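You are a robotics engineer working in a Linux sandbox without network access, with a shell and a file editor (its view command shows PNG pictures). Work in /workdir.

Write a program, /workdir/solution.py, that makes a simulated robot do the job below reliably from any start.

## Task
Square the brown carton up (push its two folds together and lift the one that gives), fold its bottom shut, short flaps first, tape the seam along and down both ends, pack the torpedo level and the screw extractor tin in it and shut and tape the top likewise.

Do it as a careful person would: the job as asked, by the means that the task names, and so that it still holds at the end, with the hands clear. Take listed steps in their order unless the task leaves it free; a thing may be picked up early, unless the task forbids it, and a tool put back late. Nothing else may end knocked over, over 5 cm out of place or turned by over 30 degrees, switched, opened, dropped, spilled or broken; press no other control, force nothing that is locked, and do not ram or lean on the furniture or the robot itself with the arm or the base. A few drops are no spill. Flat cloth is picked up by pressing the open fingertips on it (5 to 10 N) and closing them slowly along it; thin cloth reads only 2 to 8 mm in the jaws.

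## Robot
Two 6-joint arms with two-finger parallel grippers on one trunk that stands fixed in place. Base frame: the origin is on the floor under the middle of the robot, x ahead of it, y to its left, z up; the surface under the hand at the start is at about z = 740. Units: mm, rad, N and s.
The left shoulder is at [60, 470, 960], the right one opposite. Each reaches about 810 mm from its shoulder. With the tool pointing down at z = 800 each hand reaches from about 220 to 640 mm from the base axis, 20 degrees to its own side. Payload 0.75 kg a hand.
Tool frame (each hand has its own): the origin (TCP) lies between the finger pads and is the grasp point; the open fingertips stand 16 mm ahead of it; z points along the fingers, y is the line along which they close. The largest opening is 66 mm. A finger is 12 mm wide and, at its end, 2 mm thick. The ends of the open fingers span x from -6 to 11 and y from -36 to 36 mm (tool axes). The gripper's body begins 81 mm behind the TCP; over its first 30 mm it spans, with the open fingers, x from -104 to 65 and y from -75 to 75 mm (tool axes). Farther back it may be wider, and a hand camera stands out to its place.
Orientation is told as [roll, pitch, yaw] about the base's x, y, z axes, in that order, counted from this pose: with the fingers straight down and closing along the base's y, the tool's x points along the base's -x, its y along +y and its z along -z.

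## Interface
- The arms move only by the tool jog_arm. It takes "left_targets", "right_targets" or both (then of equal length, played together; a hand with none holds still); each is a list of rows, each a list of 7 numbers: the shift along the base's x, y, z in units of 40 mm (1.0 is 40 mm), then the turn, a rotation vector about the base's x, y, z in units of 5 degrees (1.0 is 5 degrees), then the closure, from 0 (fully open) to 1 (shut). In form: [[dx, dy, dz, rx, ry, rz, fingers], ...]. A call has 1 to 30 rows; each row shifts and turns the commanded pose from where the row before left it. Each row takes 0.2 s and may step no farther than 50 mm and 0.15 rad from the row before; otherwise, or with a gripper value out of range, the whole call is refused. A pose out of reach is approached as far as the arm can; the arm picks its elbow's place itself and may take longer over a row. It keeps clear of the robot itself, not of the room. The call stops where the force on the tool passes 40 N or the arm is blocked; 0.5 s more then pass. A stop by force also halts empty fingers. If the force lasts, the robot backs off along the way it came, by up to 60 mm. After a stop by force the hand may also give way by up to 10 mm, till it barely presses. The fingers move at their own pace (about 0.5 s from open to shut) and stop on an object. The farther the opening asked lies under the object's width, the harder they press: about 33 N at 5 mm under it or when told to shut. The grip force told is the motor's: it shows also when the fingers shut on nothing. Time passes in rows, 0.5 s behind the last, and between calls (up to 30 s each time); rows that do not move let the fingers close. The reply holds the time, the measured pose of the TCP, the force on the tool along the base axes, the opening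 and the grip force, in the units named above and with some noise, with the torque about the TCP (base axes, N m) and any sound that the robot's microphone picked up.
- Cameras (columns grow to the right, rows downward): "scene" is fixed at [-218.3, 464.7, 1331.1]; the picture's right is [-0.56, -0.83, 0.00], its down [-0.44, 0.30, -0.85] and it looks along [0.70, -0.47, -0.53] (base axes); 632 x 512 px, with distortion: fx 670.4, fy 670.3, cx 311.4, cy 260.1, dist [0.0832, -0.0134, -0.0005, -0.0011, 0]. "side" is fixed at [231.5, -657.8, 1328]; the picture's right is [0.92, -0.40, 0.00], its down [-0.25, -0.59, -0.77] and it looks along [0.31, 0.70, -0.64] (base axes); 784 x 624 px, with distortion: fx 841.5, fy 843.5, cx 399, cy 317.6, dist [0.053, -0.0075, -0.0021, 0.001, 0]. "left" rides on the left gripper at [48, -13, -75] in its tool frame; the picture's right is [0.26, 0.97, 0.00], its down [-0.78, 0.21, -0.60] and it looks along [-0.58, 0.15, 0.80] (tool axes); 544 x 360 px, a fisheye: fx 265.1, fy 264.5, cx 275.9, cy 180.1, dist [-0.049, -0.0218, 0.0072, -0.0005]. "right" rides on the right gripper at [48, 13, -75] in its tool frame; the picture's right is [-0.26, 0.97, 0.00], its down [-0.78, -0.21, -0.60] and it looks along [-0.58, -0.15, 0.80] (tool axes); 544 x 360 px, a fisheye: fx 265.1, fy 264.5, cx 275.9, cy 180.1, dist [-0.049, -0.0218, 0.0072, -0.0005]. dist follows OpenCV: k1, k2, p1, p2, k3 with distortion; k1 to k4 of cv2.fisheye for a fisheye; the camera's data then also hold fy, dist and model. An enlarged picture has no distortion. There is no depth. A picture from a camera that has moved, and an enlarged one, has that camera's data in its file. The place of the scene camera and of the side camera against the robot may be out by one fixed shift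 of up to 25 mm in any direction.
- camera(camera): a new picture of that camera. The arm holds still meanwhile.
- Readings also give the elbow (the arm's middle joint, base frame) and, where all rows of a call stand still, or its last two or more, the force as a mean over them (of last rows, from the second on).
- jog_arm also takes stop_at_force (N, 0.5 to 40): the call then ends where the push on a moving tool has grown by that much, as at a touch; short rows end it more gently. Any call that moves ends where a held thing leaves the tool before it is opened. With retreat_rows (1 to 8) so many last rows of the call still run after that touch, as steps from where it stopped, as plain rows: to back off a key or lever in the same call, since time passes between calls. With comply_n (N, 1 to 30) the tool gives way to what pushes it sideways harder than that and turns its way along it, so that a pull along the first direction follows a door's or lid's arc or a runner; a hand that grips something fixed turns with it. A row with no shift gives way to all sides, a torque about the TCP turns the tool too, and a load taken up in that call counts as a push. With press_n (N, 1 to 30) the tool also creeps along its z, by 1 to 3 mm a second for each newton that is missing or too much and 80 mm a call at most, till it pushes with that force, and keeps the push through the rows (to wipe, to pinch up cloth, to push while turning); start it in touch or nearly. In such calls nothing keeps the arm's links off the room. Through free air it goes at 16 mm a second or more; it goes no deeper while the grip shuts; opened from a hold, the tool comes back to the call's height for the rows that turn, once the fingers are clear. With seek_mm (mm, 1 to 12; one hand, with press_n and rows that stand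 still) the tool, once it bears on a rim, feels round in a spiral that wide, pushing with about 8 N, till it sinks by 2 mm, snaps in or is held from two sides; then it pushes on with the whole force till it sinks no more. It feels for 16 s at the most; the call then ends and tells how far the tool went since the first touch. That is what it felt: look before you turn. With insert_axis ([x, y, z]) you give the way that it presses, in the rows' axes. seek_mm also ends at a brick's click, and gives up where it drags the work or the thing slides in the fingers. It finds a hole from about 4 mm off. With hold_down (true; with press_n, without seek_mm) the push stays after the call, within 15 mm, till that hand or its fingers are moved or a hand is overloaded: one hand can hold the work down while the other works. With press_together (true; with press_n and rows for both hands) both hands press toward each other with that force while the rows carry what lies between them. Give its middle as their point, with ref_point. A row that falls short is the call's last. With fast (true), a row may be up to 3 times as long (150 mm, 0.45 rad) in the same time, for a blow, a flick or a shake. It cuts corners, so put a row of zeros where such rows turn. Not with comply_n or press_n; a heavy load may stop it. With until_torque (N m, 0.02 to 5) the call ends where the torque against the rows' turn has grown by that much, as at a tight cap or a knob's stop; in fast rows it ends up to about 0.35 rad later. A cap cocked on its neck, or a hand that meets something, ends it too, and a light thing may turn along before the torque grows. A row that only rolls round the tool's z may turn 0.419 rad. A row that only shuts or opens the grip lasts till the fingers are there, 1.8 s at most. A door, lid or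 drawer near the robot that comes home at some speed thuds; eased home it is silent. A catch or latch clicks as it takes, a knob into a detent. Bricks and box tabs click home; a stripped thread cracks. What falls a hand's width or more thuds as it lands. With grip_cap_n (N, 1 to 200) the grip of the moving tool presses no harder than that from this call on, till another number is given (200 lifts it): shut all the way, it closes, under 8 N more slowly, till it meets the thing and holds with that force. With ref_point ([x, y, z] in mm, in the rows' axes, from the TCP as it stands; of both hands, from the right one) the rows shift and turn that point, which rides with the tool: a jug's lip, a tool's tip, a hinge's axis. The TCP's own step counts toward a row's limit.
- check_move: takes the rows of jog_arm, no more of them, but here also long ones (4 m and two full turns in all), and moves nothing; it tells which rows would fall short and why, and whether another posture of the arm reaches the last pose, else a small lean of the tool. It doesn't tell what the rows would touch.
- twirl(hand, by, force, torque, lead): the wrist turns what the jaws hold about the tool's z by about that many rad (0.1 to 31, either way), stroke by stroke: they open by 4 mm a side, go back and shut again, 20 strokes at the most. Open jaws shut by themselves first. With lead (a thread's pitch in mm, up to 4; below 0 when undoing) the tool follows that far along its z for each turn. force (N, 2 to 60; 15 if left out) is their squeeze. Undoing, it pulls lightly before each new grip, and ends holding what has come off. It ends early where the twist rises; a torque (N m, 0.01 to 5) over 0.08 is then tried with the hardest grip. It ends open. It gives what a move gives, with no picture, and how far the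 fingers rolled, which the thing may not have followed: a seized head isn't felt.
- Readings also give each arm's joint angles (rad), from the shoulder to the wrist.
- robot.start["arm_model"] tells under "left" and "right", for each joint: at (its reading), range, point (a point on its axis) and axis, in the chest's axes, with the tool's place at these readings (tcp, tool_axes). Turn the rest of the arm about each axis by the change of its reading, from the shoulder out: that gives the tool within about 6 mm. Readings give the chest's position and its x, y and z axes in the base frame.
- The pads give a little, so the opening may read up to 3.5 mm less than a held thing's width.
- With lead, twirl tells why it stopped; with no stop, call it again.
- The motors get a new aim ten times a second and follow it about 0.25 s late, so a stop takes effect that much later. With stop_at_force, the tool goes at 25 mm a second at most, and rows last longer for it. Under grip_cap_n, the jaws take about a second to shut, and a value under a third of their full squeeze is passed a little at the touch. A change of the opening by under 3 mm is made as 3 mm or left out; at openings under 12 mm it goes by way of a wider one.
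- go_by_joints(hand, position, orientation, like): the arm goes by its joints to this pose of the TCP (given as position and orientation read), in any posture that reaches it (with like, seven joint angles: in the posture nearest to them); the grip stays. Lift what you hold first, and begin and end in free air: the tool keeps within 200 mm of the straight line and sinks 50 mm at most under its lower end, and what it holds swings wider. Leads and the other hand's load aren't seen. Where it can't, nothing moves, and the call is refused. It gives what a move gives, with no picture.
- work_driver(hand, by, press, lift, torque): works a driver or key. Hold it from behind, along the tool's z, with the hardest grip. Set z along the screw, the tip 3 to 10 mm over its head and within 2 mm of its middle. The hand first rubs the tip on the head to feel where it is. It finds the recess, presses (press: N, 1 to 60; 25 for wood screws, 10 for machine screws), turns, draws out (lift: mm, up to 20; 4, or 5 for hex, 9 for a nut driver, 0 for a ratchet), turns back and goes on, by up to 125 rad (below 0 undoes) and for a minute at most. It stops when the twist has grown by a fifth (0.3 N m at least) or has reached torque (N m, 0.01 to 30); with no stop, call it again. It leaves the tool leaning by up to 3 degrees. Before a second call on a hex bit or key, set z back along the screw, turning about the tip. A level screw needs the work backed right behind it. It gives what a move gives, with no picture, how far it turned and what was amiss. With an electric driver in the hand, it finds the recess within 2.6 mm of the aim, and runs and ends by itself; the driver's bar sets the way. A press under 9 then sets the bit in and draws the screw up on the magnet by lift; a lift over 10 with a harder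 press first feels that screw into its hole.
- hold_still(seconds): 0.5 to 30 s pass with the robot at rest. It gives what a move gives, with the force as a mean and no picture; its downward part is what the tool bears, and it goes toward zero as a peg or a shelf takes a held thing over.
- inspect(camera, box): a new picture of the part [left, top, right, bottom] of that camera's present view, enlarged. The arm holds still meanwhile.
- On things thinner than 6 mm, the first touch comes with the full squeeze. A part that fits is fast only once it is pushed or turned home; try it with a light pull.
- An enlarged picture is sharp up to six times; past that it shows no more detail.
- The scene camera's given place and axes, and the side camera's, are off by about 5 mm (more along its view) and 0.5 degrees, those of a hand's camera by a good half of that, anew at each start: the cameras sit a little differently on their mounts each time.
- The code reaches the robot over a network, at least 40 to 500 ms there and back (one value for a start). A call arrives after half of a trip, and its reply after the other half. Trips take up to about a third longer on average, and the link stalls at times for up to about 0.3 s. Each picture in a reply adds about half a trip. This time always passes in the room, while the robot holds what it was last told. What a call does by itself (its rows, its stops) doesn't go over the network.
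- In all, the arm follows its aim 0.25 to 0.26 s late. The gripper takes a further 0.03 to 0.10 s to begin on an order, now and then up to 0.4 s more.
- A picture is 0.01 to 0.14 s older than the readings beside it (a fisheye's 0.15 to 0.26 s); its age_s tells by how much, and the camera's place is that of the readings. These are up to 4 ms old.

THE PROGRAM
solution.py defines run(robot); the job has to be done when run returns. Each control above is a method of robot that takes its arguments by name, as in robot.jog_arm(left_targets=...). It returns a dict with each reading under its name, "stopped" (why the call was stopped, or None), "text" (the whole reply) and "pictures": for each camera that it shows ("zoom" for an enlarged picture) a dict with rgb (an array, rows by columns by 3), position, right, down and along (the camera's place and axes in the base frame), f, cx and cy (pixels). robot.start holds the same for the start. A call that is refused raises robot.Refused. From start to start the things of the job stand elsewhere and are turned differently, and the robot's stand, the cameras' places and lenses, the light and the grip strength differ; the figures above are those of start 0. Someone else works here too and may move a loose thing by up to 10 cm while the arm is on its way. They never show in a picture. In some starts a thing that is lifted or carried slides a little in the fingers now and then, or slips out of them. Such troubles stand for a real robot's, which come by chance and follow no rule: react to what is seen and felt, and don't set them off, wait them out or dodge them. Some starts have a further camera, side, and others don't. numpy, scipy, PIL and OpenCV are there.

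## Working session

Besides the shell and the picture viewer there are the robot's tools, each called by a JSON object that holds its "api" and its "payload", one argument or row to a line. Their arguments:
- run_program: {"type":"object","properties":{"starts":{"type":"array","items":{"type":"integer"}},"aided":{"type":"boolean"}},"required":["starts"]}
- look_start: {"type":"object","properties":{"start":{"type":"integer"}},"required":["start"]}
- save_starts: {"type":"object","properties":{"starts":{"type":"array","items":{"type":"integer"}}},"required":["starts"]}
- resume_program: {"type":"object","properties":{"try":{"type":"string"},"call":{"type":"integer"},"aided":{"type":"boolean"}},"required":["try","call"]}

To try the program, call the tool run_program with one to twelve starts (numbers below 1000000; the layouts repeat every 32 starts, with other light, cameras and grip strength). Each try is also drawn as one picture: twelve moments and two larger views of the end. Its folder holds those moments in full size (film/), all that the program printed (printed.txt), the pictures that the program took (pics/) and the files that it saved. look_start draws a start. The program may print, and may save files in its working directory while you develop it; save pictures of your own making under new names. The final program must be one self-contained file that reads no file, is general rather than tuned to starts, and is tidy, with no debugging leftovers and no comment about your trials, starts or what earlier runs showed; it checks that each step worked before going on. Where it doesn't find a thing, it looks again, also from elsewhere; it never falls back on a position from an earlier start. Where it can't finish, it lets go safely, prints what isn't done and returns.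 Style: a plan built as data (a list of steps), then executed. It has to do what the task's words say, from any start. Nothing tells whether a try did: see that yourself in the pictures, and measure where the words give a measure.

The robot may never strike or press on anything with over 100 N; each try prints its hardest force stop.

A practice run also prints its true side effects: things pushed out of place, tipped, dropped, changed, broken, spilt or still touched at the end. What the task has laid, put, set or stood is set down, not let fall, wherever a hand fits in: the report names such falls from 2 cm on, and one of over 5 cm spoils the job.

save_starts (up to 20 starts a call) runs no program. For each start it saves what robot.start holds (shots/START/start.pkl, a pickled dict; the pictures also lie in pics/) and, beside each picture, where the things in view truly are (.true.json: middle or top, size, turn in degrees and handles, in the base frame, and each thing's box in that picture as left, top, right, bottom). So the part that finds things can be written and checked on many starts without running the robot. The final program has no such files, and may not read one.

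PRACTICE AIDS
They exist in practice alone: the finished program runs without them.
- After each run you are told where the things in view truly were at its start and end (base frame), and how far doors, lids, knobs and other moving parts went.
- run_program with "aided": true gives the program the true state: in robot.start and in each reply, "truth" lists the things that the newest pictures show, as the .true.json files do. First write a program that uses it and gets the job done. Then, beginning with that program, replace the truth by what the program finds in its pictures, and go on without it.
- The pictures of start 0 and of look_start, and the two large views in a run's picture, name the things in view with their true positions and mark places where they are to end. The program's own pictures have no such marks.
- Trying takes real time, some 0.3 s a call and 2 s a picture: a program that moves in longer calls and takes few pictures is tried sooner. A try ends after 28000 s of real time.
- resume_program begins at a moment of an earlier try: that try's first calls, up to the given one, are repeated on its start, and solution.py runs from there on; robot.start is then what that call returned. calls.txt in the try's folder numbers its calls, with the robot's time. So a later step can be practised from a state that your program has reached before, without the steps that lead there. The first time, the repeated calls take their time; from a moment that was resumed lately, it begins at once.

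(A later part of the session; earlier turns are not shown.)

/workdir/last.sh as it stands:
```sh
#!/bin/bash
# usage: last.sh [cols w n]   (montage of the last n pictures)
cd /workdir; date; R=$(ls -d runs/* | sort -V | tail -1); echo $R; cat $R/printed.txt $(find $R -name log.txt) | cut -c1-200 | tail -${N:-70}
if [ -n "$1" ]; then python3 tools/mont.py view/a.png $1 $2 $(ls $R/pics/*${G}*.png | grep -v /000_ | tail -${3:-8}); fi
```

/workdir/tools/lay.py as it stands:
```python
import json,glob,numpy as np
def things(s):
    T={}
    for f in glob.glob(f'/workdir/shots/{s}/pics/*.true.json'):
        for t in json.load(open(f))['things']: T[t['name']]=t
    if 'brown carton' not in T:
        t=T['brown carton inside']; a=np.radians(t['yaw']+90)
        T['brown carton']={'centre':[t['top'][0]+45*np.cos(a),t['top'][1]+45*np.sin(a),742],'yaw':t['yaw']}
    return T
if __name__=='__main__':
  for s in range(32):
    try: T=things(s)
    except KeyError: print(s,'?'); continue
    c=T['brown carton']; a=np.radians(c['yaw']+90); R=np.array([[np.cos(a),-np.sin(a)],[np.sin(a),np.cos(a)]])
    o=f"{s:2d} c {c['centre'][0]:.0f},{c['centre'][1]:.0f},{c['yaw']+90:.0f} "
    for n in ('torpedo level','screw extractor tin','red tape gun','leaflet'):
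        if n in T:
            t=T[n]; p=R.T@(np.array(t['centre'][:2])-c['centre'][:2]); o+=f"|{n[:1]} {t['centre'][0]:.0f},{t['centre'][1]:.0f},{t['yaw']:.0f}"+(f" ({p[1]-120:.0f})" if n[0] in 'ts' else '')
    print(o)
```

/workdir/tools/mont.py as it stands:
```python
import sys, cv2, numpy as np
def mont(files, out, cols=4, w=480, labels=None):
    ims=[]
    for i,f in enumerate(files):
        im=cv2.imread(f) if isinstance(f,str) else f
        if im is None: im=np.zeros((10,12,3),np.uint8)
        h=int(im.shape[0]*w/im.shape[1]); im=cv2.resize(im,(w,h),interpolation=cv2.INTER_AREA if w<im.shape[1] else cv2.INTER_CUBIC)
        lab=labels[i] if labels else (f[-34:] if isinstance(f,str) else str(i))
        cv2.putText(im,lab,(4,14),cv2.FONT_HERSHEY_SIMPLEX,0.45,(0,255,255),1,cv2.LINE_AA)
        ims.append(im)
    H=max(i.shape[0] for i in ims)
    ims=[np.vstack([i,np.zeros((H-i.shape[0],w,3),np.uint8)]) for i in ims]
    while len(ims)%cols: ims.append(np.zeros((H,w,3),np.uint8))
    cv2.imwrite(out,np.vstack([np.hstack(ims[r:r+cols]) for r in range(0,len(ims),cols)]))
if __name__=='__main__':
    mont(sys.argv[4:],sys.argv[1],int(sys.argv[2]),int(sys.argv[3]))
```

```bash
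cd /workdir && ./last.sh 4 390 12; tail -2 $(ls -d runs/* | sort -V | tail -1)/calls.txt
```

```text
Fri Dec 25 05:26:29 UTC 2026
runs/039_start19
nipped t=117/14 | l (324 35 1002) e (0 0 -2) (0 0 0) F (0 -1 8) w 2.5 | r (430 -352 1056) e (4 -2 12) (0 -2 0) F (3 0 -6) w 66.1 
   carton (332 -67 876) yaw -86.0 tilt 90 wall 85.0 bottom LRFB -2 0 -1 0 top LRFB 0 0 0 1
dragged t=120/19 | l (293 -68 1001) e (1 0 2) (0 -1 0) F (-6 17 -2) w 2.2 | r (430 -352 1056) e (4 -2 12) (0 -2 0) F (3 0 -5) w 66.1 
   carton (327 -166 876) yaw -71.0 tilt 89 wall 85.0 bottom LRFB -2 0 -1 0 top LRFB 0 0 0 1
half t=128/33 | l (292 -70 1001) e (1 -2 2) (0 -1 0) F (-4 11 0) w 2.2 | r (367 -265 997) e (2 -5 -1) (0 0 0) F (14 -3 -1) w 66.1 
   carton (326 -167 876) yaw -71.0 tilt 89 wall 105.9 bottom LRFB -2 7 -1 0 top LRFB 0 0 0 1
forked t=131/37 | l (293 -69 1001) e (1 -1 2) (0 -1 0) F (-3 10 2) w 2.5 | r (368 -256 953) e (6 -4 16) (1 -3 -1) F (5 -10 24) w 64.7 
   carton (328 -166 876) yaw -69.0 tilt 90 wall 124.8 bottom LRFB -1 2 -2 0 top LRFB 0 0 0 2
pinned t=144/56 | l (397 -26 887) e (-2 6 -22) (2 1 -1) F (2 -2 5) w 0.0 | r (359 -253 935) e (-3 -1 -2) (0 0 0) F (0 0 2) w 66.1 
   carton (383 -199 876) yaw -57.0 tilt 90 wall 85.6 bottom LRFB 25 1 -1 -1 top LRFB 0 0 -1 2
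rolled t=149/63 | l (398 -25 885) e (-2 8 -24) (3 1 0) F (0 -1 4) w 0.0 | r (392 -243 944) e (0 -1 -1) (-1 0 0) F (-11 -1 1) w 51.0 
   carton (399 -199 876) yaw -53.0 tilt 90 wall 85.2 bottom LRFB 24 1 0 -1 top LRFB 0 0 -1 2
slid t=154/70 | l (397 -25 884) e (-2 8 -25) (3 1 0) F (0 0 3) w 0.0 | r (409 -263 947) e (-2 -1 -3) (-1 0 1) F (0 -1 -6) w 66.1 
   carton (399 -199 876) yaw -52.0 tilt 90 wall 85.2 bottom LRFB 24 1 0 -1 top LRFB 0 0 -1 2
near flat t=156/73 | l (397 -25 883) e (-2 8 -26) (3 1 0) F (-1 2 3) w 0.0 | r (413 -260 912) e (1 0 7) (0 -2 2) F (4 1 13) w 66.1 
   carton (402 -195 876) yaw -54.0 tilt 90 wall 85.8 bottom LRFB 24 2 1 -1 top LRFB 0 0 -1 2
   WARN {'left beyond': 7}
behind t=160/79 | l (535 -26 972) e (-4 9 -27) (2 0 0) F (-19 16 -4) w 0.0 | r (413 -261 910) e (1 0 6) (0 -2 2) F (2 0 12) w 66.1 
   carton (407 -190 876) yaw -57.0 tilt 90 wall 85.4 bottom LRFB 24 5 0 0 top LRFB 0 1 -1 2
   WARN {'left beyond': 4}
far flat t=166/89 | l (478 -80 936) e (8 6 2) (0 0 1) F (8 -4 7) w 0.0 | r (410 -265 903) e (-3 -4 -2) (-1 0 2) F (1 -3 6) w 65.8 
   carton (385 -213 876) yaw -16.0 tilt 90 wall 52.1 bottom LRFB 13 1 -7 1 top LRFB 0 2 1 0
both flat t=170/95 | l (439 -93 926) e (1 1 0) (1 -1 0) F (-13 18 0) w 65.8 | r (409 -265 901) e (-3 -4 -3) (-1 0 1) F (0 -4 4) w 65.8 
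   carton (380 -225 877) yaw 2.0 tilt 90 wall 36.5 bottom LRFB 9 1 -6 1 top LRFB 0 1 1 -1
   WARN {'right beyond': 12}
off t=174/101 | l (438 -94 926) e (0 -1 0) (1 0 0) F (-10 13 1) w 66.1 | r (547 -342 996) e (-10 -3 -6) (-1 0 0) F (-17 0 -8) w 66.1 
   carton (515 -293 876) yaw 18.0 tilt 90 wall 67.5 bottom LRFB 12 1 -2 1 top LRFB 0 2 1 0
92 173.7 s camera
93 173.9 s camera
```

View /workdir/view/a.png

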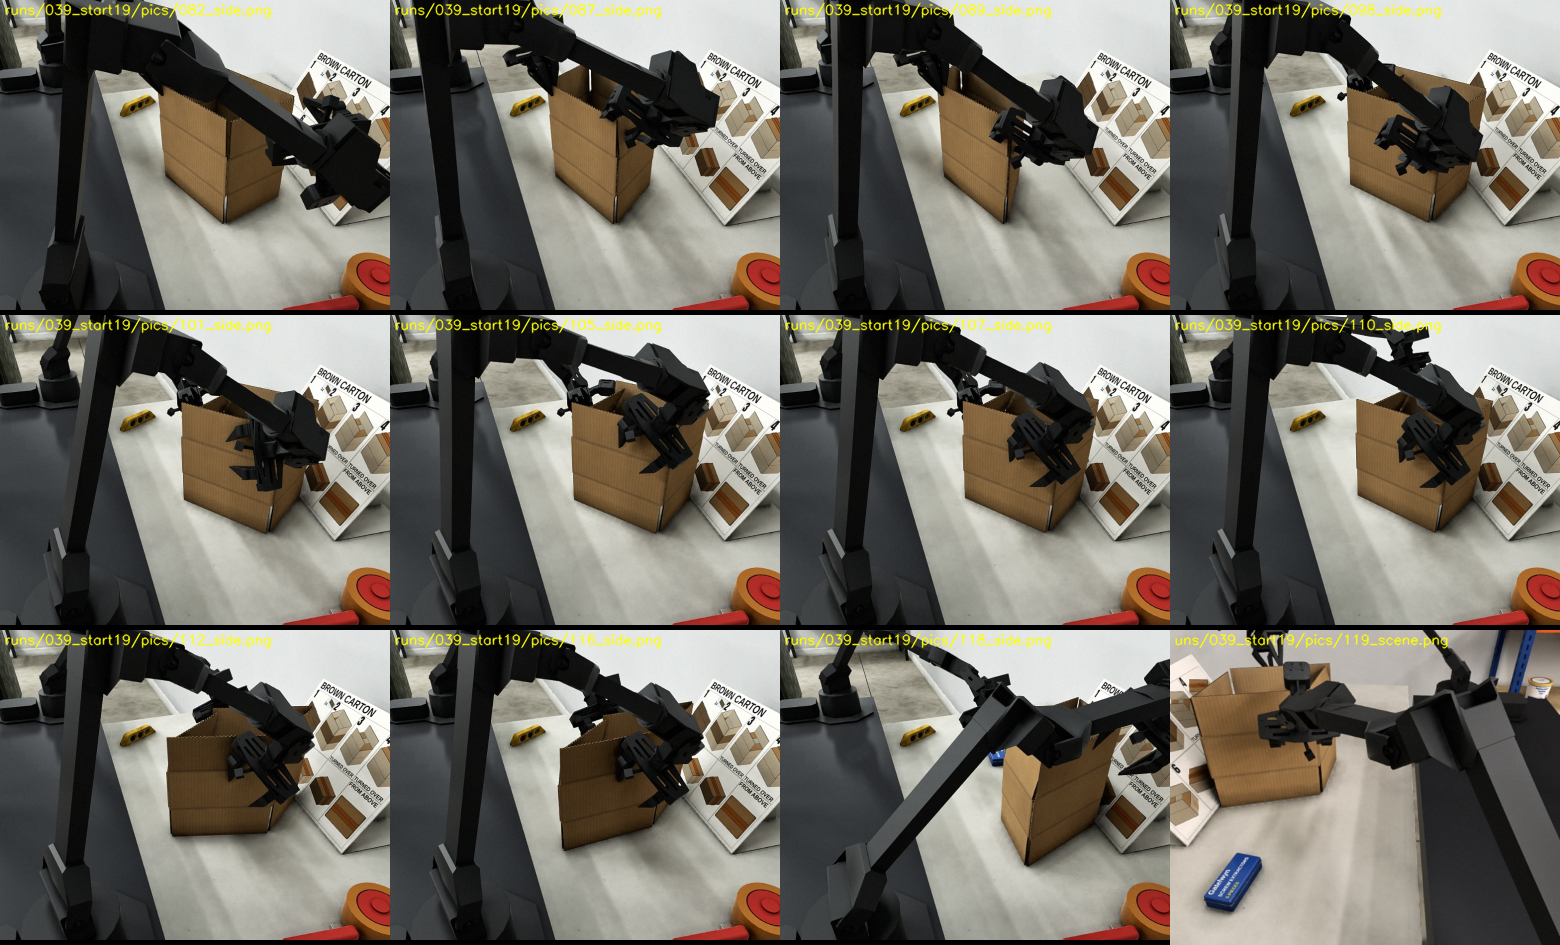

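```bash
cd /workdir && ls && cat dev/core.py && cat mk.sh last.sh
```

```text
__pycache__
dev
last.sh
mk.sh
old
pics
runs
shots
solution.py
start0
tools
view
import cv2
import numpy as np
from scipy.optimize import least_squares
from scipy.spatial.transform import Rotation

# ---------------------------------------------------------------- geometry
# Poses are 4 x 4 matrices; lengths are in mm and angles in degrees unless noted.


def at(x=0.0, y=0.0, z=0.0):
    pose = np.eye(4)
    pose[:3, 3] = x, y, z
    return pose


def turn(rotvec):
    pose = np.eye(4)
    pose[:3, :3] = cv2.Rodrigues(np.asarray(rotvec, float))[0]
    return pose


def rx(angle):
    return turn([np.radians(angle), 0, 0])


def ry(angle):
    return turn([0, np.radians(angle), 0])


def rz(angle):
    return turn([0, 0, np.radians(angle)])


def inv(pose):
    return np.linalg.inv(pose)


def place(pose):
    return pose[:3, 3]


def heading(pose):
    return np.degrees(np.arctan2(pose[1, 0], pose[0, 0]))


def carry(pose, points):
    return np.asarray(points, float) @ pose[:3, :3].T + pose[:3, 3]


def between(a, b):
    """Shift and rotation vector (rad), in base axes, that lead from pose a to pose b."""
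    return place(b) - place(a), Rotation.from_matrix(b[:3, :3] @ a[:3, :3].T).as_rotvec()


def blend(a, b, part):
    shift, rotvec = between(a, b)
    pose = turn(rotvec * part) @ a
    pose[:3, 3] = place(a) + shift * part
    return pose


def sind(angle):
    return np.sin(np.radians(angle))


def cosd(angle):
    return np.cos(np.radians(angle))


def norm(vector):
    return float(np.linalg.norm(vector))


def wrap(angle, period=360.0):
    return (angle + period / 2) % period - period / 2


# ---------------------------------------------------------------- arms

HANDS = ("left", "right")
SIDE = {"left": 1, "right": -1}
TABLE = 740.0
DOWN = np.diag([-1.0, 1.0, -1.0, 1.0])
TIPS = at(z=-16)  # pose of the fingertips -> pose of the TCP
UPPER_ARM, ELBOW_OFFSET, FOREARM, WRIST = np.hypot(300, 60), np.arctan2(60, 300), 300.0, 199.7
REACH = 590.0  # shoulder to wrist
LIMITS = np.array([[-3.05, 3.05], [-1.81, 1.22], [0.04, 3.10], [-3.05, 3.05], [-1.83, 2.19], [-3.05, 3.05]])
FRICTION = np.array([0.003, 0.014, 0.0083, 0, 0, 0])  # rad by which each joint trails its aim
STIFFNESS = np.array([150e3, 160e3, 230e3, 120e3, 120e3, 120e3])  # N mm / rad


def shoulder(hand):
    return np.array([60.0, 470.0 * SIDE[hand], 960.0])


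def stretch(hand, pose):
    return norm(carry(pose, [0, 0, -WRIST]) - shoulder(hand))


def joints_for(hand, pose, bend=1):
    """The six joint angles (rad) for a TCP pose; the sign of `bend` tells which way the wrist is bent."""
    wrist = carry(pose, [0, 0, -WRIST]) - shoulder(hand)
    span = np.clip(norm(wrist), 20.0, UPPER_ARM + FOREARM - 0.5)
    swing = np.arctan2(wrist[1], wrist[0])
    lift = (np.pi / 2 - np.arctan2(wrist[2], np.hypot(*wrist[:2]))
            - np.arccos((UPPER_ARM ** 2 + span ** 2 - FOREARM ** 2) / (2 * UPPER_ARM * span)))
    elbow = np.pi - np.arccos((UPPER_ARM ** 2 + FOREARM ** 2 - span ** 2) / (2 * UPPER_ARM * FOREARM))
    m = (turn([0, np.pi / 2 - lift - elbow, 0]) @ turn([0, 0, -swing]) @ pose @ ry(-90))[:3, :3]
    roll, pitch, spin = np.arctan2(m[1, 0], -m[2, 0]), np.arccos(np.clip(m[0, 0], -1, 1)), np.arctan2(m[0, 1], m[0, 2])
    sign, half = -SIDE[hand], np.pi * (bend < 0)
    return np.array([sign * swing, lift - ELBOW_OFFSET, elbow + ELBOW_OFFSET,
                     wrap(sign * roll + half, 2 * np.pi), pitch * np.cos(half), wrap(sign * spin + half, 2 * np.pi)])


def links(hand, q):
    """Elbow, wrist and TCP pose for six joint angles."""
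    sign = -SIDE[hand]
    base = at(*shoulder(hand)) @ turn([0, 0, sign * q[0]])
    elbow = base @ turn([0, q[1] + ELBOW_OFFSET, 0]) @ at(z=UPPER_ARM)
    wrist = elbow @ turn([0, q[2] - ELBOW_OFFSET - np.pi / 2, 0]) @ at(x=FOREARM)
    tool = wrist @ turn([sign * q[3], 0, 0]) @ turn([0, q[4], 0]) @ turn([sign * q[5], 0, 0]) @ ry(90) @ at(z=WRIST)
    return place(elbow), place(wrist), tool


def give(hand, q, force):
    """How far the joints' aims have to lie ahead for the hand to push with this force."""
    if not np.any(force):
        return np.zeros(6)
    tcp = place(links(hand, q)[2])
    return np.array([(place(links(hand, q + nudge)[2]) - tcp) @ force / 1e-4 for nudge in np.eye(6) * 1e-4]) / STIFFNESS


def slack(q):
    return float(np.minimum(q - LIMITS[:, 0], LIMITS[:, 1] - q).min())


class Trouble(Exception):
    """A step did not work."""


class Arms:
    """Moves the hands along paths and makes up for the friction of the soft joints."""

    def __init__(self, robot):
        self.robot = robot
        self.reply = robot.start
        self.aim = {hand: self.pose(hand) for hand in HANDS}
        self.lead = {hand: np.zeros(6) for hand in HANDS}
        self.push = {hand: np.zeros(3) for hand in HANDS}
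        self.grip = {hand: float(self.width(hand) < 60) for hand in HANDS}

    def pose(self, hand):
        pose = turn(Rotation.from_euler("xyz", self.reply[hand + "_orientation"]).as_rotvec()) @ DOWN
        pose[:3, 3] = self.reply[hand + "_position"]
        return pose

    def joints(self, hand):
        return np.delete(self.reply[hand + "_joint angles"], 2)

    def width(self, hand):
        return self.reply[hand + "_width"]

    def lag(self, hand):
        """How far the hand is held back from its aim; it pushes with about 1 N for each mm."""
        return place(self.aim[hand]) - place(self.pose(hand))

    def rows(self, hand, poses, grips, pushes):
        bend = self.joints(hand)[4]
        q = joints_for(hand, self.aim[hand], bend)
        sent = links(hand, q + self.lead[hand] + give(hand, q, self.push[hand]))[2]
        rows = []
        for pose, grip, push in zip(poses, grips, pushes):
            beyond = stretch(hand, pose) - REACH
            if beyond > 0:
                pose = at(*(shoulder(hand) - carry(pose, [0, 0, -WRIST])) * beyond / (beyond + REACH)) @ pose
            before, q = q, joints_for(hand, pose, bend)
            self.watch(hand, beyond, q, before)
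            self.lead[hand] = np.clip(self.lead[hand] + 5 * (q - before), -FRICTION, FRICTION)
            target = links(hand, q + self.lead[hand] + give(hand, q, push))[2]
            shift, rotvec = between(sent, target)
            part = min(1.0, 49 / max(norm(shift), 1e-6), 0.147 / max(norm(rotvec), 1e-6))
            sent = blend(sent, target, part)
            rows.append([float(v) for v in (*shift * part / 40, *np.degrees(rotvec * part) / 5, grip)])
            self.aim[hand] = pose
        self.grip[hand], self.push[hand] = grips[-1], pushes[-1]
        return rows

    def watch(self, hand, beyond, q, before):
        pass

    def move(self, paths, step=25.0, grip=None, push=None, touch=(), rest=0, **options):
        """Play equally long lists of poses, one list a hand, with `step` mm a row at most.

        `grip` is the closure to reach along the way. Hands named in `touch` end against something and keep
        their push. Tells whether the rows ran to their end."""
        paths = {hand: [self.aim[hand], *(path if isinstance(path, list) else [path])] for hand, path in paths.items()}
        poses = {hand: [] for hand in paths}
        for i in range(len(next(iter(paths.values()))) - 1):
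            legs = [between(path[i], path[i + 1]) for path in paths.values()]
            count = int(np.ceil(max(max(norm(s) / step, norm(r) / min(0.115, step / 150), 0.1) for s, r in legs)))
            for hand, path in paths.items():
                poses[hand] += [blend(path[i], path[i + 1], (k + 1) / count) for k in range(count)]
        rows = {}
        for hand, path in poses.items():
            end = self.grip[hand] if grip is None else grip[hand] if isinstance(grip, dict) else grip
            force = np.asarray((push or {}).get(hand, np.zeros(3)), float)
            grips = list(np.linspace(self.grip[hand], end, len(path) + 1)[1:]) + [end] * rest
            path = path + path[-1:] * rest
            pushes = [self.push[hand] + (force - self.push[hand]) * min(1, (k + 1) / min(4, len(path))) for k in range(len(path))]
            rows[hand] = self.rows(hand, path, grips, pushes)
        done = True
        for first in range(0, len(next(iter(rows.values()))), 30):
            self.reply = self.robot.jog_arm(**{hand + "_targets": r[first:first + 30] for hand, r in rows.items()}, **options)
            if self.reply["stopped"] or "out of reach" in self.reply["text"]:
                done = False
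                break
        for hand in paths:
            if not done:
                self.lead[hand], self.push[hand] = np.zeros(6), np.zeros(3)
            if not done or not (hand in touch or self.push[hand].any()):
                self.aim[hand] = self.pose(hand)
        return done

    def settle(self, targets, within=2.5, tries=2):
        """Creep the hands onto their targets in free air."""
        for _ in range(tries):
            off = {hand: pose for hand, pose in targets.items() if norm(between(self.pose(hand), pose)[0]) > within}
            if off:
                self.move(off, step=10)

    def swing(self, targets, **options):
        """Go to the targets with the joints turning evenly."""
        ends = {}
        for hand, pose in targets.items():
            bend = self.joints(hand)[4]
            ends[hand] = joints_for(hand, self.aim[hand], bend), joints_for(hand, pose, bend)
        count = 1
        while True:
            paths = {hand: [links(hand, a + (b - a) * k / count)[2] for k in range(count + 1)] for hand, (a, b) in ends.items()}
            legs = [between(a, b) for path in paths.values() for a, b in zip(path, path[1:])]
            if all(norm(s) < 38 and norm(r) < 0.11 for s, r in legs):
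                return self.move({hand: path[1:] for hand, path in paths.items()}, step=40, **options)
            count += 1

    def fingers(self, hand, grip, touch=(), **options):
        self.move({hand: self.aim[hand]}, grip=grip, touch=touch, rest=2, **options)
        return self.width(hand)

    def picture(self, camera):
        reply = self.robot.camera(camera=camera)
        self.reply = {**self.reply, **reply}
        return reply["pictures"][camera]
#!/bin/bash
cd /workdir; cat dev/core.py dev/aid.py $(for f in "$@"; do echo dev/$f.py; done) > solution.py; python3 -m py_compile solution.py; date
#!/bin/bash
# usage: last.sh [cols w n]   (montage of the last n pictures)
cd /workdir; date; R=$(ls -d runs/* | sort -V | tail -1); echo $R; cat $R/printed.txt $(find $R -name log.txt) | cut -c1-200 | tail -${N:-70}
if [ -n "$1" ]; then python3 tools/mont.py view/a.png $1 $2 $(ls $R/pics/*${G}*.png | grep -v /000_ | tail -${3:-8}); fi
```

```bash
cd /workdir && cat dev/aid.py && cat dev/x1.py && cat dev/x2.py && cat dev/x3.py
```

```text
import builtins, time, pickle
np.set_printoptions(precision=2, suppress=True, linewidth=200)
def print(*a,**k):
    with open('log.txt','a') as f: builtins.print(*a,**k,file=f)
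def I(v): return '('+' '.join('%d'%round(x) for x in v)+')'
class Dev(Arms):
    strict=True
    def __init__(s,robot):
        super().__init__(robot); s.t0=time.time(); s.warn={}; s.want=dict(s.aim); s.T={}
    def watch(s,h,beyond,q,before):
        if beyond>2: s.warn[h+' beyond']=max(s.warn.get(h+' beyond',0),round(beyond))
        if slack(q)<0.03: s.warn[h+' limit']=I(np.degrees(q))
        if np.abs(q-before).max()>0.5: s.warn[h+' jump']=I(np.degrees(before))+I(np.degrees(q))
    def move(s,paths,**kw):
        ok=super().move(paths,**kw)
        for h,p in paths.items(): s.want[h]=p[-1] if isinstance(p,list) else p
        ex=[l for l in s.reply['text'].split('\n') if not l.startswith(('time_s','left_','right_','chest','left joints','right joints','stops so far'))]
        if ex: print('   TEXT',ex)
        if s.warn: print('   WARN',s.warn); s.warn={}
        if not ok and s.strict: raise SystemExit
        return ok
    def show(s,tag='',*hs):
        print(tag,'t=%.0f/%.0f'%(s.reply['time_s'],time.time()-s.t0),end=' ')
        for h in (hs or HANDS):
            d,r=between(s.want[h],s.pose(h))
            print('|',h[0],I(place(s.pose(h))),'e',I(d),I(np.degrees(r)),'F',I(s.reply[h+'_force']),'w',s.width(h),end=' ')
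        print()
    def picture(s,c):
        p=super().picture(c); s.T={t['name'].replace('brown carton ',''):t for t in s.reply.get('truth',[])}; return p
    def zoom(s,c,box): return s.robot.inspect(camera=c,box=[int(b) for b in box])['pictures']['zoom']
    def st(s):
        T=s.T; c=T.get('brown carton')
        o='   carton %s yaw %s tilt %s'%(I(c['centre']),c['yaw'],c['tilt']) if c else '   '
        w=T.get('left wall') or T.get('right wall')
        o+=' wall %s'%(w and w['now'])
        for e in ('bottom','top'): o+=' %s LRFB '%e+' '.join('%d'%round(T[f'{n} {e} flap']['now']) if f'{n} {e} flap' in T else '?' for n in ('left','right','front','back'))
        g=T.get('red tape gun')
        if g and g['centre'][2]>775: o+=' gun %s %s %s'%(I(g['centre']),g['yaw'],g['tilt'])
        print(o)
    def look(s,tag='',c='side'): s.show(tag); s.picture(c); s.st()
    def lying(s):
        c=s.T['brown carton']; return at(c['centre'][0],c['centre'][1],TABLE)@rz(c['yaw']+90)
    def upright(s,nominal=None):
        l=np.array(s.T['left wall']['centre']); r=np.array(s.T['right wall']['centre']); d=l-r
        if d[1]<0: d=-d
        return at(*((l+r)/2)[:2],TABLE)@rz(np.degrees(np.arctan2(-d[0],d[1])))
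    def skew(s):
        e=(s.T.get('left top flap') or s.T['right top flap'])['axis']
        return wrap(heading(s.upright())-np.degrees(np.arctan2(e[1],e[0])),180)
    def thing(s,n):
        c=s.T[n]; return at(c['centre'][0],c['centre'][1],TABLE)@rz(c['yaw'])
    def now(s,n): return s.T[n]['now'] if n in s.T else None
    def need(s,ok):
        if not ok: print('ABORT'); raise SystemExit
def run(robot):
    try: main(Dev(robot))
    except SystemExit: pass
def fetch(b,P,Q,zg=27):
    h='left'
    best=min((0,180),key=lambda a:abs(wrap(heading(P)+a+20)))
    G=rz(best)@at(z=zg)@DOWN
    b.swing({h:at(z=110)@P@G},grip=0); b.settle({h:at(z=110)@P@G})
    b.move({h:P@G},step=15); b.show('at',h); b.fingers(h,1); b.show('shut',h)
    b.move({h:at(z=90)@P@G},step=15); b.move({h:at(z=90)@Q@G}); b.move({h:at(z=2)@Q@G},step=15); b.show('set',h)
    b.fingers(h,0); b.move({h:at(z=160)@Q@G})
def clamp(h,M,gap):
    s=SIDE[h]
    return M@at(y=s*(123.5+gap))@rx(-s*90)@DOWN@TIPS
def tip(b,C0,C1,a0,a1,lift):
    def both(L,**kw): return b.move({h:[clamp(h,*l) for l in L] for h in HANDS},**kw)
    M0=C0@ry(0); M1=C1@ry(90)
    def cl(h,M,gap): return clamp(h,M,gap)
    b.swing({h:clamp(h,at(z=130)@M0,50) for h in HANDS},grip=0)
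def grasp(h,M,gap):
    s=SIDE[h]
    return M@at(y=s*(123.5+gap))@rx(-s*90)@DOWN@TIPS
def turn90(b,M0,M1,lift):
    def both(L,**kw): return b.move({h:[grasp(h,*l) for l in L] for h in HANDS},**kw)
    b.swing({h:grasp(h,at(z=130)@M0,50) for h in HANDS},grip=0)
    both([(M0,25)]); b.settle({h:grasp(h,M0,25) for h in HANDS}); b.look('beside')
    both([(M0,-12)],step=8,touch=HANDS); b.look('squeeze')
    U0=at(z=lift-M0[2,3])@M0; U1=at(z=lift-M1[2,3])@M1
    both([(U0,-12)],step=15,touch=HANDS); b.look('up')
    both([(blend(U0,U1,t),-12) for t in np.linspace(0,1,16)[1:]],touch=HANDS); b.look('turned')
    both([(M1,-12)],step=10,touch=HANDS); b.look('down')
    both([(M1,30)],step=10); both([(at(z=130)@M1,80)]); b.look('clear')
def run(robot):
    b=Dev(robot); b.picture('side'); C=b.lying(); P=b.thing('torpedo level')
    b.move({'right':at(0,-80,80)@b.aim['right']})
    fetch(b,P,at(300,370,TABLE)@rz(heading(P)))
    turn90(b,C@at(0,0,110),at(400+22,-20,872)@ry(90),945)
LEVEL=rx(-90)@rz(-90)@DOWN
def aim_in(h,dip,roll,slew=0):
    "tool points in from this hand's end; roll 0: the D405 is up, roll 90: it is on the far side"
    s=SIDE[h]
    return rz(slew)@rx(s*dip)@ry(roll)@rz(0 if s>0 else 180)@LEVEL
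def prong(h,U,x,d,z,dip,roll,w=0,slew=0):
    "lower fingertip (upper for w<0) at x, d inside the end, height z; roll: the upper finger leans to the far side"
    R=aim_in(h,dip,90+roll,slew); n=R[:3,1]*np.sign(R[2,1])
    return U@at(x,SIDE[h]*(122-d),z)@at(*(n*w/2))@R@TIPS
def poke(h,U,x,d,z,dip=45,roll=0,slew=0,w=0):
    "far fingertip at x"
    R=aim_in(h,dip,roll,slew); n=-R[:3,1]*np.sign(R[0,1])
    return U@at(x,SIDE[h]*(122-d),z)@at(*(n*w/2))@R@TIPS
def near(b,nominal):
    "frame from the near long wall"
    if 'front wall' not in b.T and 'brown carton' not in b.T: return nominal
    c=b.T['brown carton']; w=b.T.get('back wall'); U=b.upright(nominal)
    p=min((t['centre'] for t in (c,w) if t),key=lambda p:p[0])
    return at(p[0],p[1],TABLE)@rz(heading(U))@at(85)
def close(b,U0,U1,zh):
    h='right'; g='left'
    def nip(U,z): return poke(g,U,-85,75,zh+z,60,0)
    b.swing({g:nip(U0,125)},grip=0); b.settle({g:nip(U0,125)})
    b.move({g:nip(U0,62)},step=15); b.fingers(g,1); b.look('nipped')
    b.move({g:[nip(blend(U0,U1,t),62) for t in (.25,.5,.75,1)]},step=15); b.look('dragged')
    U=near(b,U1)@at(z=zh)
    def fork(L,**kw): return b.move({h:[prong(h,U,*l) for l in L]},grip=1-abs(L[-1][5])/66,**kw)
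    T={h:prong(h,U,-59,-40,58,30,-40,66)}
    b.swing(T,grip=0); b.settle(T)
    fork([(-59,-5,56,30,-40,66),(-59,22,45,30,-40,66)],step=10,touch=[h]); b.look('half')
    fork([(-59,30,20,30,-40,66),(-59,30,-16,30,-40,66)],step=10,touch=[h]); b.look('forked')
    b.fingers(g,0.3); U=near(b,U1)@at(z=zh)
    def P(x,d,z): return prong(g,U,x,d,z,30,-20,0,-22)
    b.move({g:[poke(g,U,-85,30,125,55,0),poke(g,U,-60,-45,110,40,30,-22)]})
    b.move({g:P(-30,-25,72)},grip=1); b.settle({g:P(-30,-25,72)})
    b.move({g:[P(-30,-5,70),P(-25,18,62),P(0,35,45),P(24,42,20),P(24,36,-22)]},step=10,touch=[g]); b.look('pinned')
    fork([(-59,30,-8,30,-10,66)],step=10,touch=[h])
    fork([(-59,30,-8,30,15,52)],step=10,touch=[h]); b.look('rolled')
    fork([(-44,48,34,45,5,-62)],step=8,touch=[h])
    fork([(-42,40,30,60,0,-66)],step=8,touch=[h]); b.look('slid')
    fork([(-38,40,15,60,0,-66),(-40,40,-16,60,0,-66)],step=8,touch=[h]); b.look('near flat')
    U=near(b,U1)@at(z=zh)
    def arc(a,r=68,down=0,roll=0,w=0): return poke(g,U,85-r*sind(a)+6*cosd(a),85,4+r*cosd(a)+4*sind(a)-down,42,roll,-22,w)
    b.move({g:[P(24,30,30),poke(g,U,40,-45,75,35,45,-22),poke(g,U,125,-35,75,40,15,-22),arc(-22)]}); b.look('behind')
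    b.move({g:[arc(a) for a in range(0,76,15)]+[arc(90,60),arc(90,55,8,-20)]},step=10,touch=[g]); b.look('far flat')
    b.move({g:arc(90,55,8,-20,66)},step=10,touch=[g],grip=0)
    b.move({g:arc(90,55,16,0,66)},step=10,touch=[g]); b.look('both flat')
    fork([(-40,40,30,60,0,-66),(-45,-50,85,55,0,-66)],step=15); b.look('off')
def main(b):
    b.picture('side'); M1=at(390,-90,740)@rz(20); U=near(b,at(415,-26,740))
    b.move({'right':at(0,-110,40)@b.aim['right']})
    close(b,U,M1,183)
    b.picture('scene')
```

View /workdir/start0/pics/000_side.png

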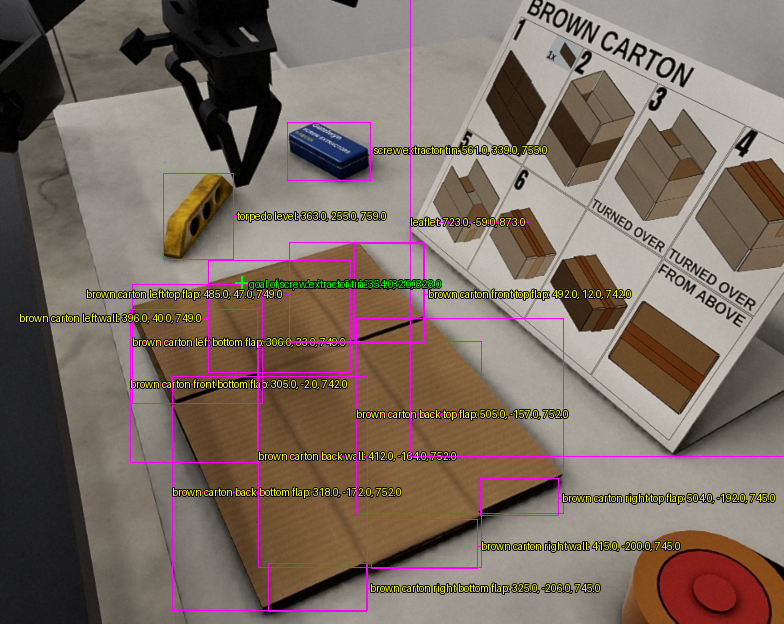

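```bash
cd /workdir && ls runs | tail -8 && ls runs/039* runs/039*/pics && cat old/e5.py && python3 tools/lay.py | head -40
```

```text
032_start19
033_start19
034_start19
035_start19
036_start19
037_start19
038_start19
039_start19
runs/039_start19:
calls.txt
film
film.png
log.txt
pics
printed.txt
solution.py

runs/039_start19/pics:
071_side.json
071_side.png
072_side.json
072_side.png
079_side.json
079_side.png
082_side.json
082_side.png
087_side.json
087_side.png
089_side.json
089_side.png
098_side.json
098_side.png
101_side.json
101_side.png
105_side.json
105_side.png
107_side.json
107_side.png
110_side.json
110_side.png
112_side.json
112_side.png
116_side.json
116_side.png
118_side.json
118_side.png
119_scene.json
119_scene.png
def run(robot):
    b=Bot(robot)
    O,F=V(356,-142,740),Rz(-1)
    W=lambda x,y,z:O+F@V(x,y,z)
    RL=F@Rx(-47)@DOWN; RR=F@Rx(12)@Rz(90)@DOWN
    tl=lambda p:(p-16*RL[:,2],RL,1)
    tr=lambda p:(p-16*RR[:,2],RR,0)
    b.go(left=[tl(W(0,132,120))],right=[tr(W(0,-310,120))])
    b.go(left=[tl(W(0,132,-3))],right=[tr(W(0,-310,2))],step=15); b.show()
    b.go(left=[tl(W(0,122,-3))],right=[tr(W(0,-280,2))],step=5); b.show()
    for i in range(8):
        lag=(b.p['right']-b.pos('right'))@F[:,1]
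        if lag>12: break
        b.to('right',b.p['right']+F[:,1]*max(3,13-lag),step=4); b.show()
    b.cam('side'); b.st()
    yC=(b.pos('right')+16*RR[:,2]-O)@F[:,1]; print('yC',yC)
    O=O+F@V(0,yC+290,0)
    def arc(a,r=158): t=np.radians(a); return W(0,-120-r*np.cos(t),2+r*np.sin(t))
    b.go(right=[tr(arc(a)) for a in range(0,41,5)],step=10); b.show(); b.cam('side'); b.st()
    b.go(right=[tr(arc(a)) for a in range(45,81,5)],step=10); b.show(); b.cam('side'); b.st()
    b.go(right=[tr(arc(a,158)) for a in range(85,96,5)],step=10); b.show(); b.cam('side'); b.st()
    b.to('left',b.p['left']+V(0,15,15),step=8); b.cam('side'); b.st()
    b.to('left',b.p['left']+V(0,100,100)); b.to('left',b.p['left']+V(-50,150,150)); b.cam('side'); b.st()
    for amax in (120,):
        b.go(right=[tr(arc(a,158)) for a in range(100,amax+1,5)],step=10); b.show(amax,'right'); b.cam('side'); b.st()
 0 c 398,5,4 |t 363,255,-127 (132)|s 561,339,-69 (202)|l 723,-59,-80
 1 c 370,-115,0 |t 346,59,152 (54)|s 469,207,-39 (202)|r 414,-563,5
 2 c 479,-96,-3 |t 447,177,58 (151)|s 581,135,-61 (116)
 3 c 418,-4,-2 |t 353,262,47 (144)|s 515,284,-47 (171)|l 726,-15,-84
 4 c 389,-195,-3 |t 278,67,-41 (136)|s 540,95,148 (178)|r 481,-548,-13|l 799,-223,-92
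 5 c 365,-68,-14 |t 439,254,108 (210)|s 275,212,144 (130)|l 682,-158,-98
 6 c 461,-243,23 |t 358,-20,170 (126)|s 429,136,-157 (241)|r 423,-650,19
 7 c 333,-73,17 |t 469,127,-14 (31)|s 541,257,87 (135)
 8 c 455,-105,-4 |t 411,160,34 (141)|s 650,223,102 (221)|r 478,-534,-1
 9 c 475,-65,15 |t 426,240,-152 (187)|s 624,194,46 (92)
10 c 370,-215,0 |t 317,5,-19 (100)|s 534,-29,50 (66)|r 413,-663,5
11 c 433,-107,0 |t 401,202,-78 (189)|s 536,162,58 (149)
12 c 429,-99,-7 |t 390,160,-95 (132)|s 630,112,15 (114)
13 c 435,-73,-10 |t 413,282,121 (226)|s 592,241,-158 (216)
14 c 295,-70,5 |t 466,81,-95 (16)|s 569,10,102 (-64)|l 724,-292,-79
15 c 480,-161,12 |t 297,48,172 (122)|s 582,81,-74 (96)
16 c 441,-201,-19 |t 378,178,112 (218)|s 664,112,-4 (249)|r 450,-638,24|l 706,-253,-103
17 c 424,-177,-16 |t 433,144,-107 (191)|s 291,66,74 (77)|r 409,-575,2
18 c 429,-217,2 |t 480,122,180 (217)|s 451,-19,116 (78)|r 513,-613,5
19 c 356,-142,-1 |t 343,150,-143 (172)|s 520,143,-100 (168)
20 c 431,-89,-10 |t 472,152,-78 (124)|s 599,135,101 (130)
21 c 475,-163,19 |t 442,96,-139 (136)|s 603,137,-19 (122)|l 811,-227,-86
22 c 460,-168,2 |t 379,9,-163 (60)|s 427,105,-178 (154)
23 c 470,-65,0 |t 383,206,-122 (151)|s 679,181,-157 (126)
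24 c 420,-165,0 |t 654,104,-88 (149)|s 353,1,-172 (46)|r 463,-613,5
25 c 433,-127,-1 |t 295,68,3 (73)|s 549,141,117 (150)|l 690,-160,-93
26 c 406,-239,-5 |t 286,-8,136 (100)|s 533,32,82 (161)|r 309,-631,3
27 c 420,-65,0 |t 617,55,100 (0)|s 599,206,18 (151)
28 c 407,-123,0 |t 393,86,-150 (89)|s 432,210,-179 (213)|l 725,-133,-76
29 c 355,-54,-13 |t 356,171,-51 (99)|s 455,290,175 (238)
30 c 388,-113,1 |t 322,72,10 (66)|s 541,154,-58 (144)|r 483,-511,-14
31 c 389,-139,14 |t 297,102,142 (136)|s 591,165,166 (126)|r 391,-534,3|l 747,-187,-98
```

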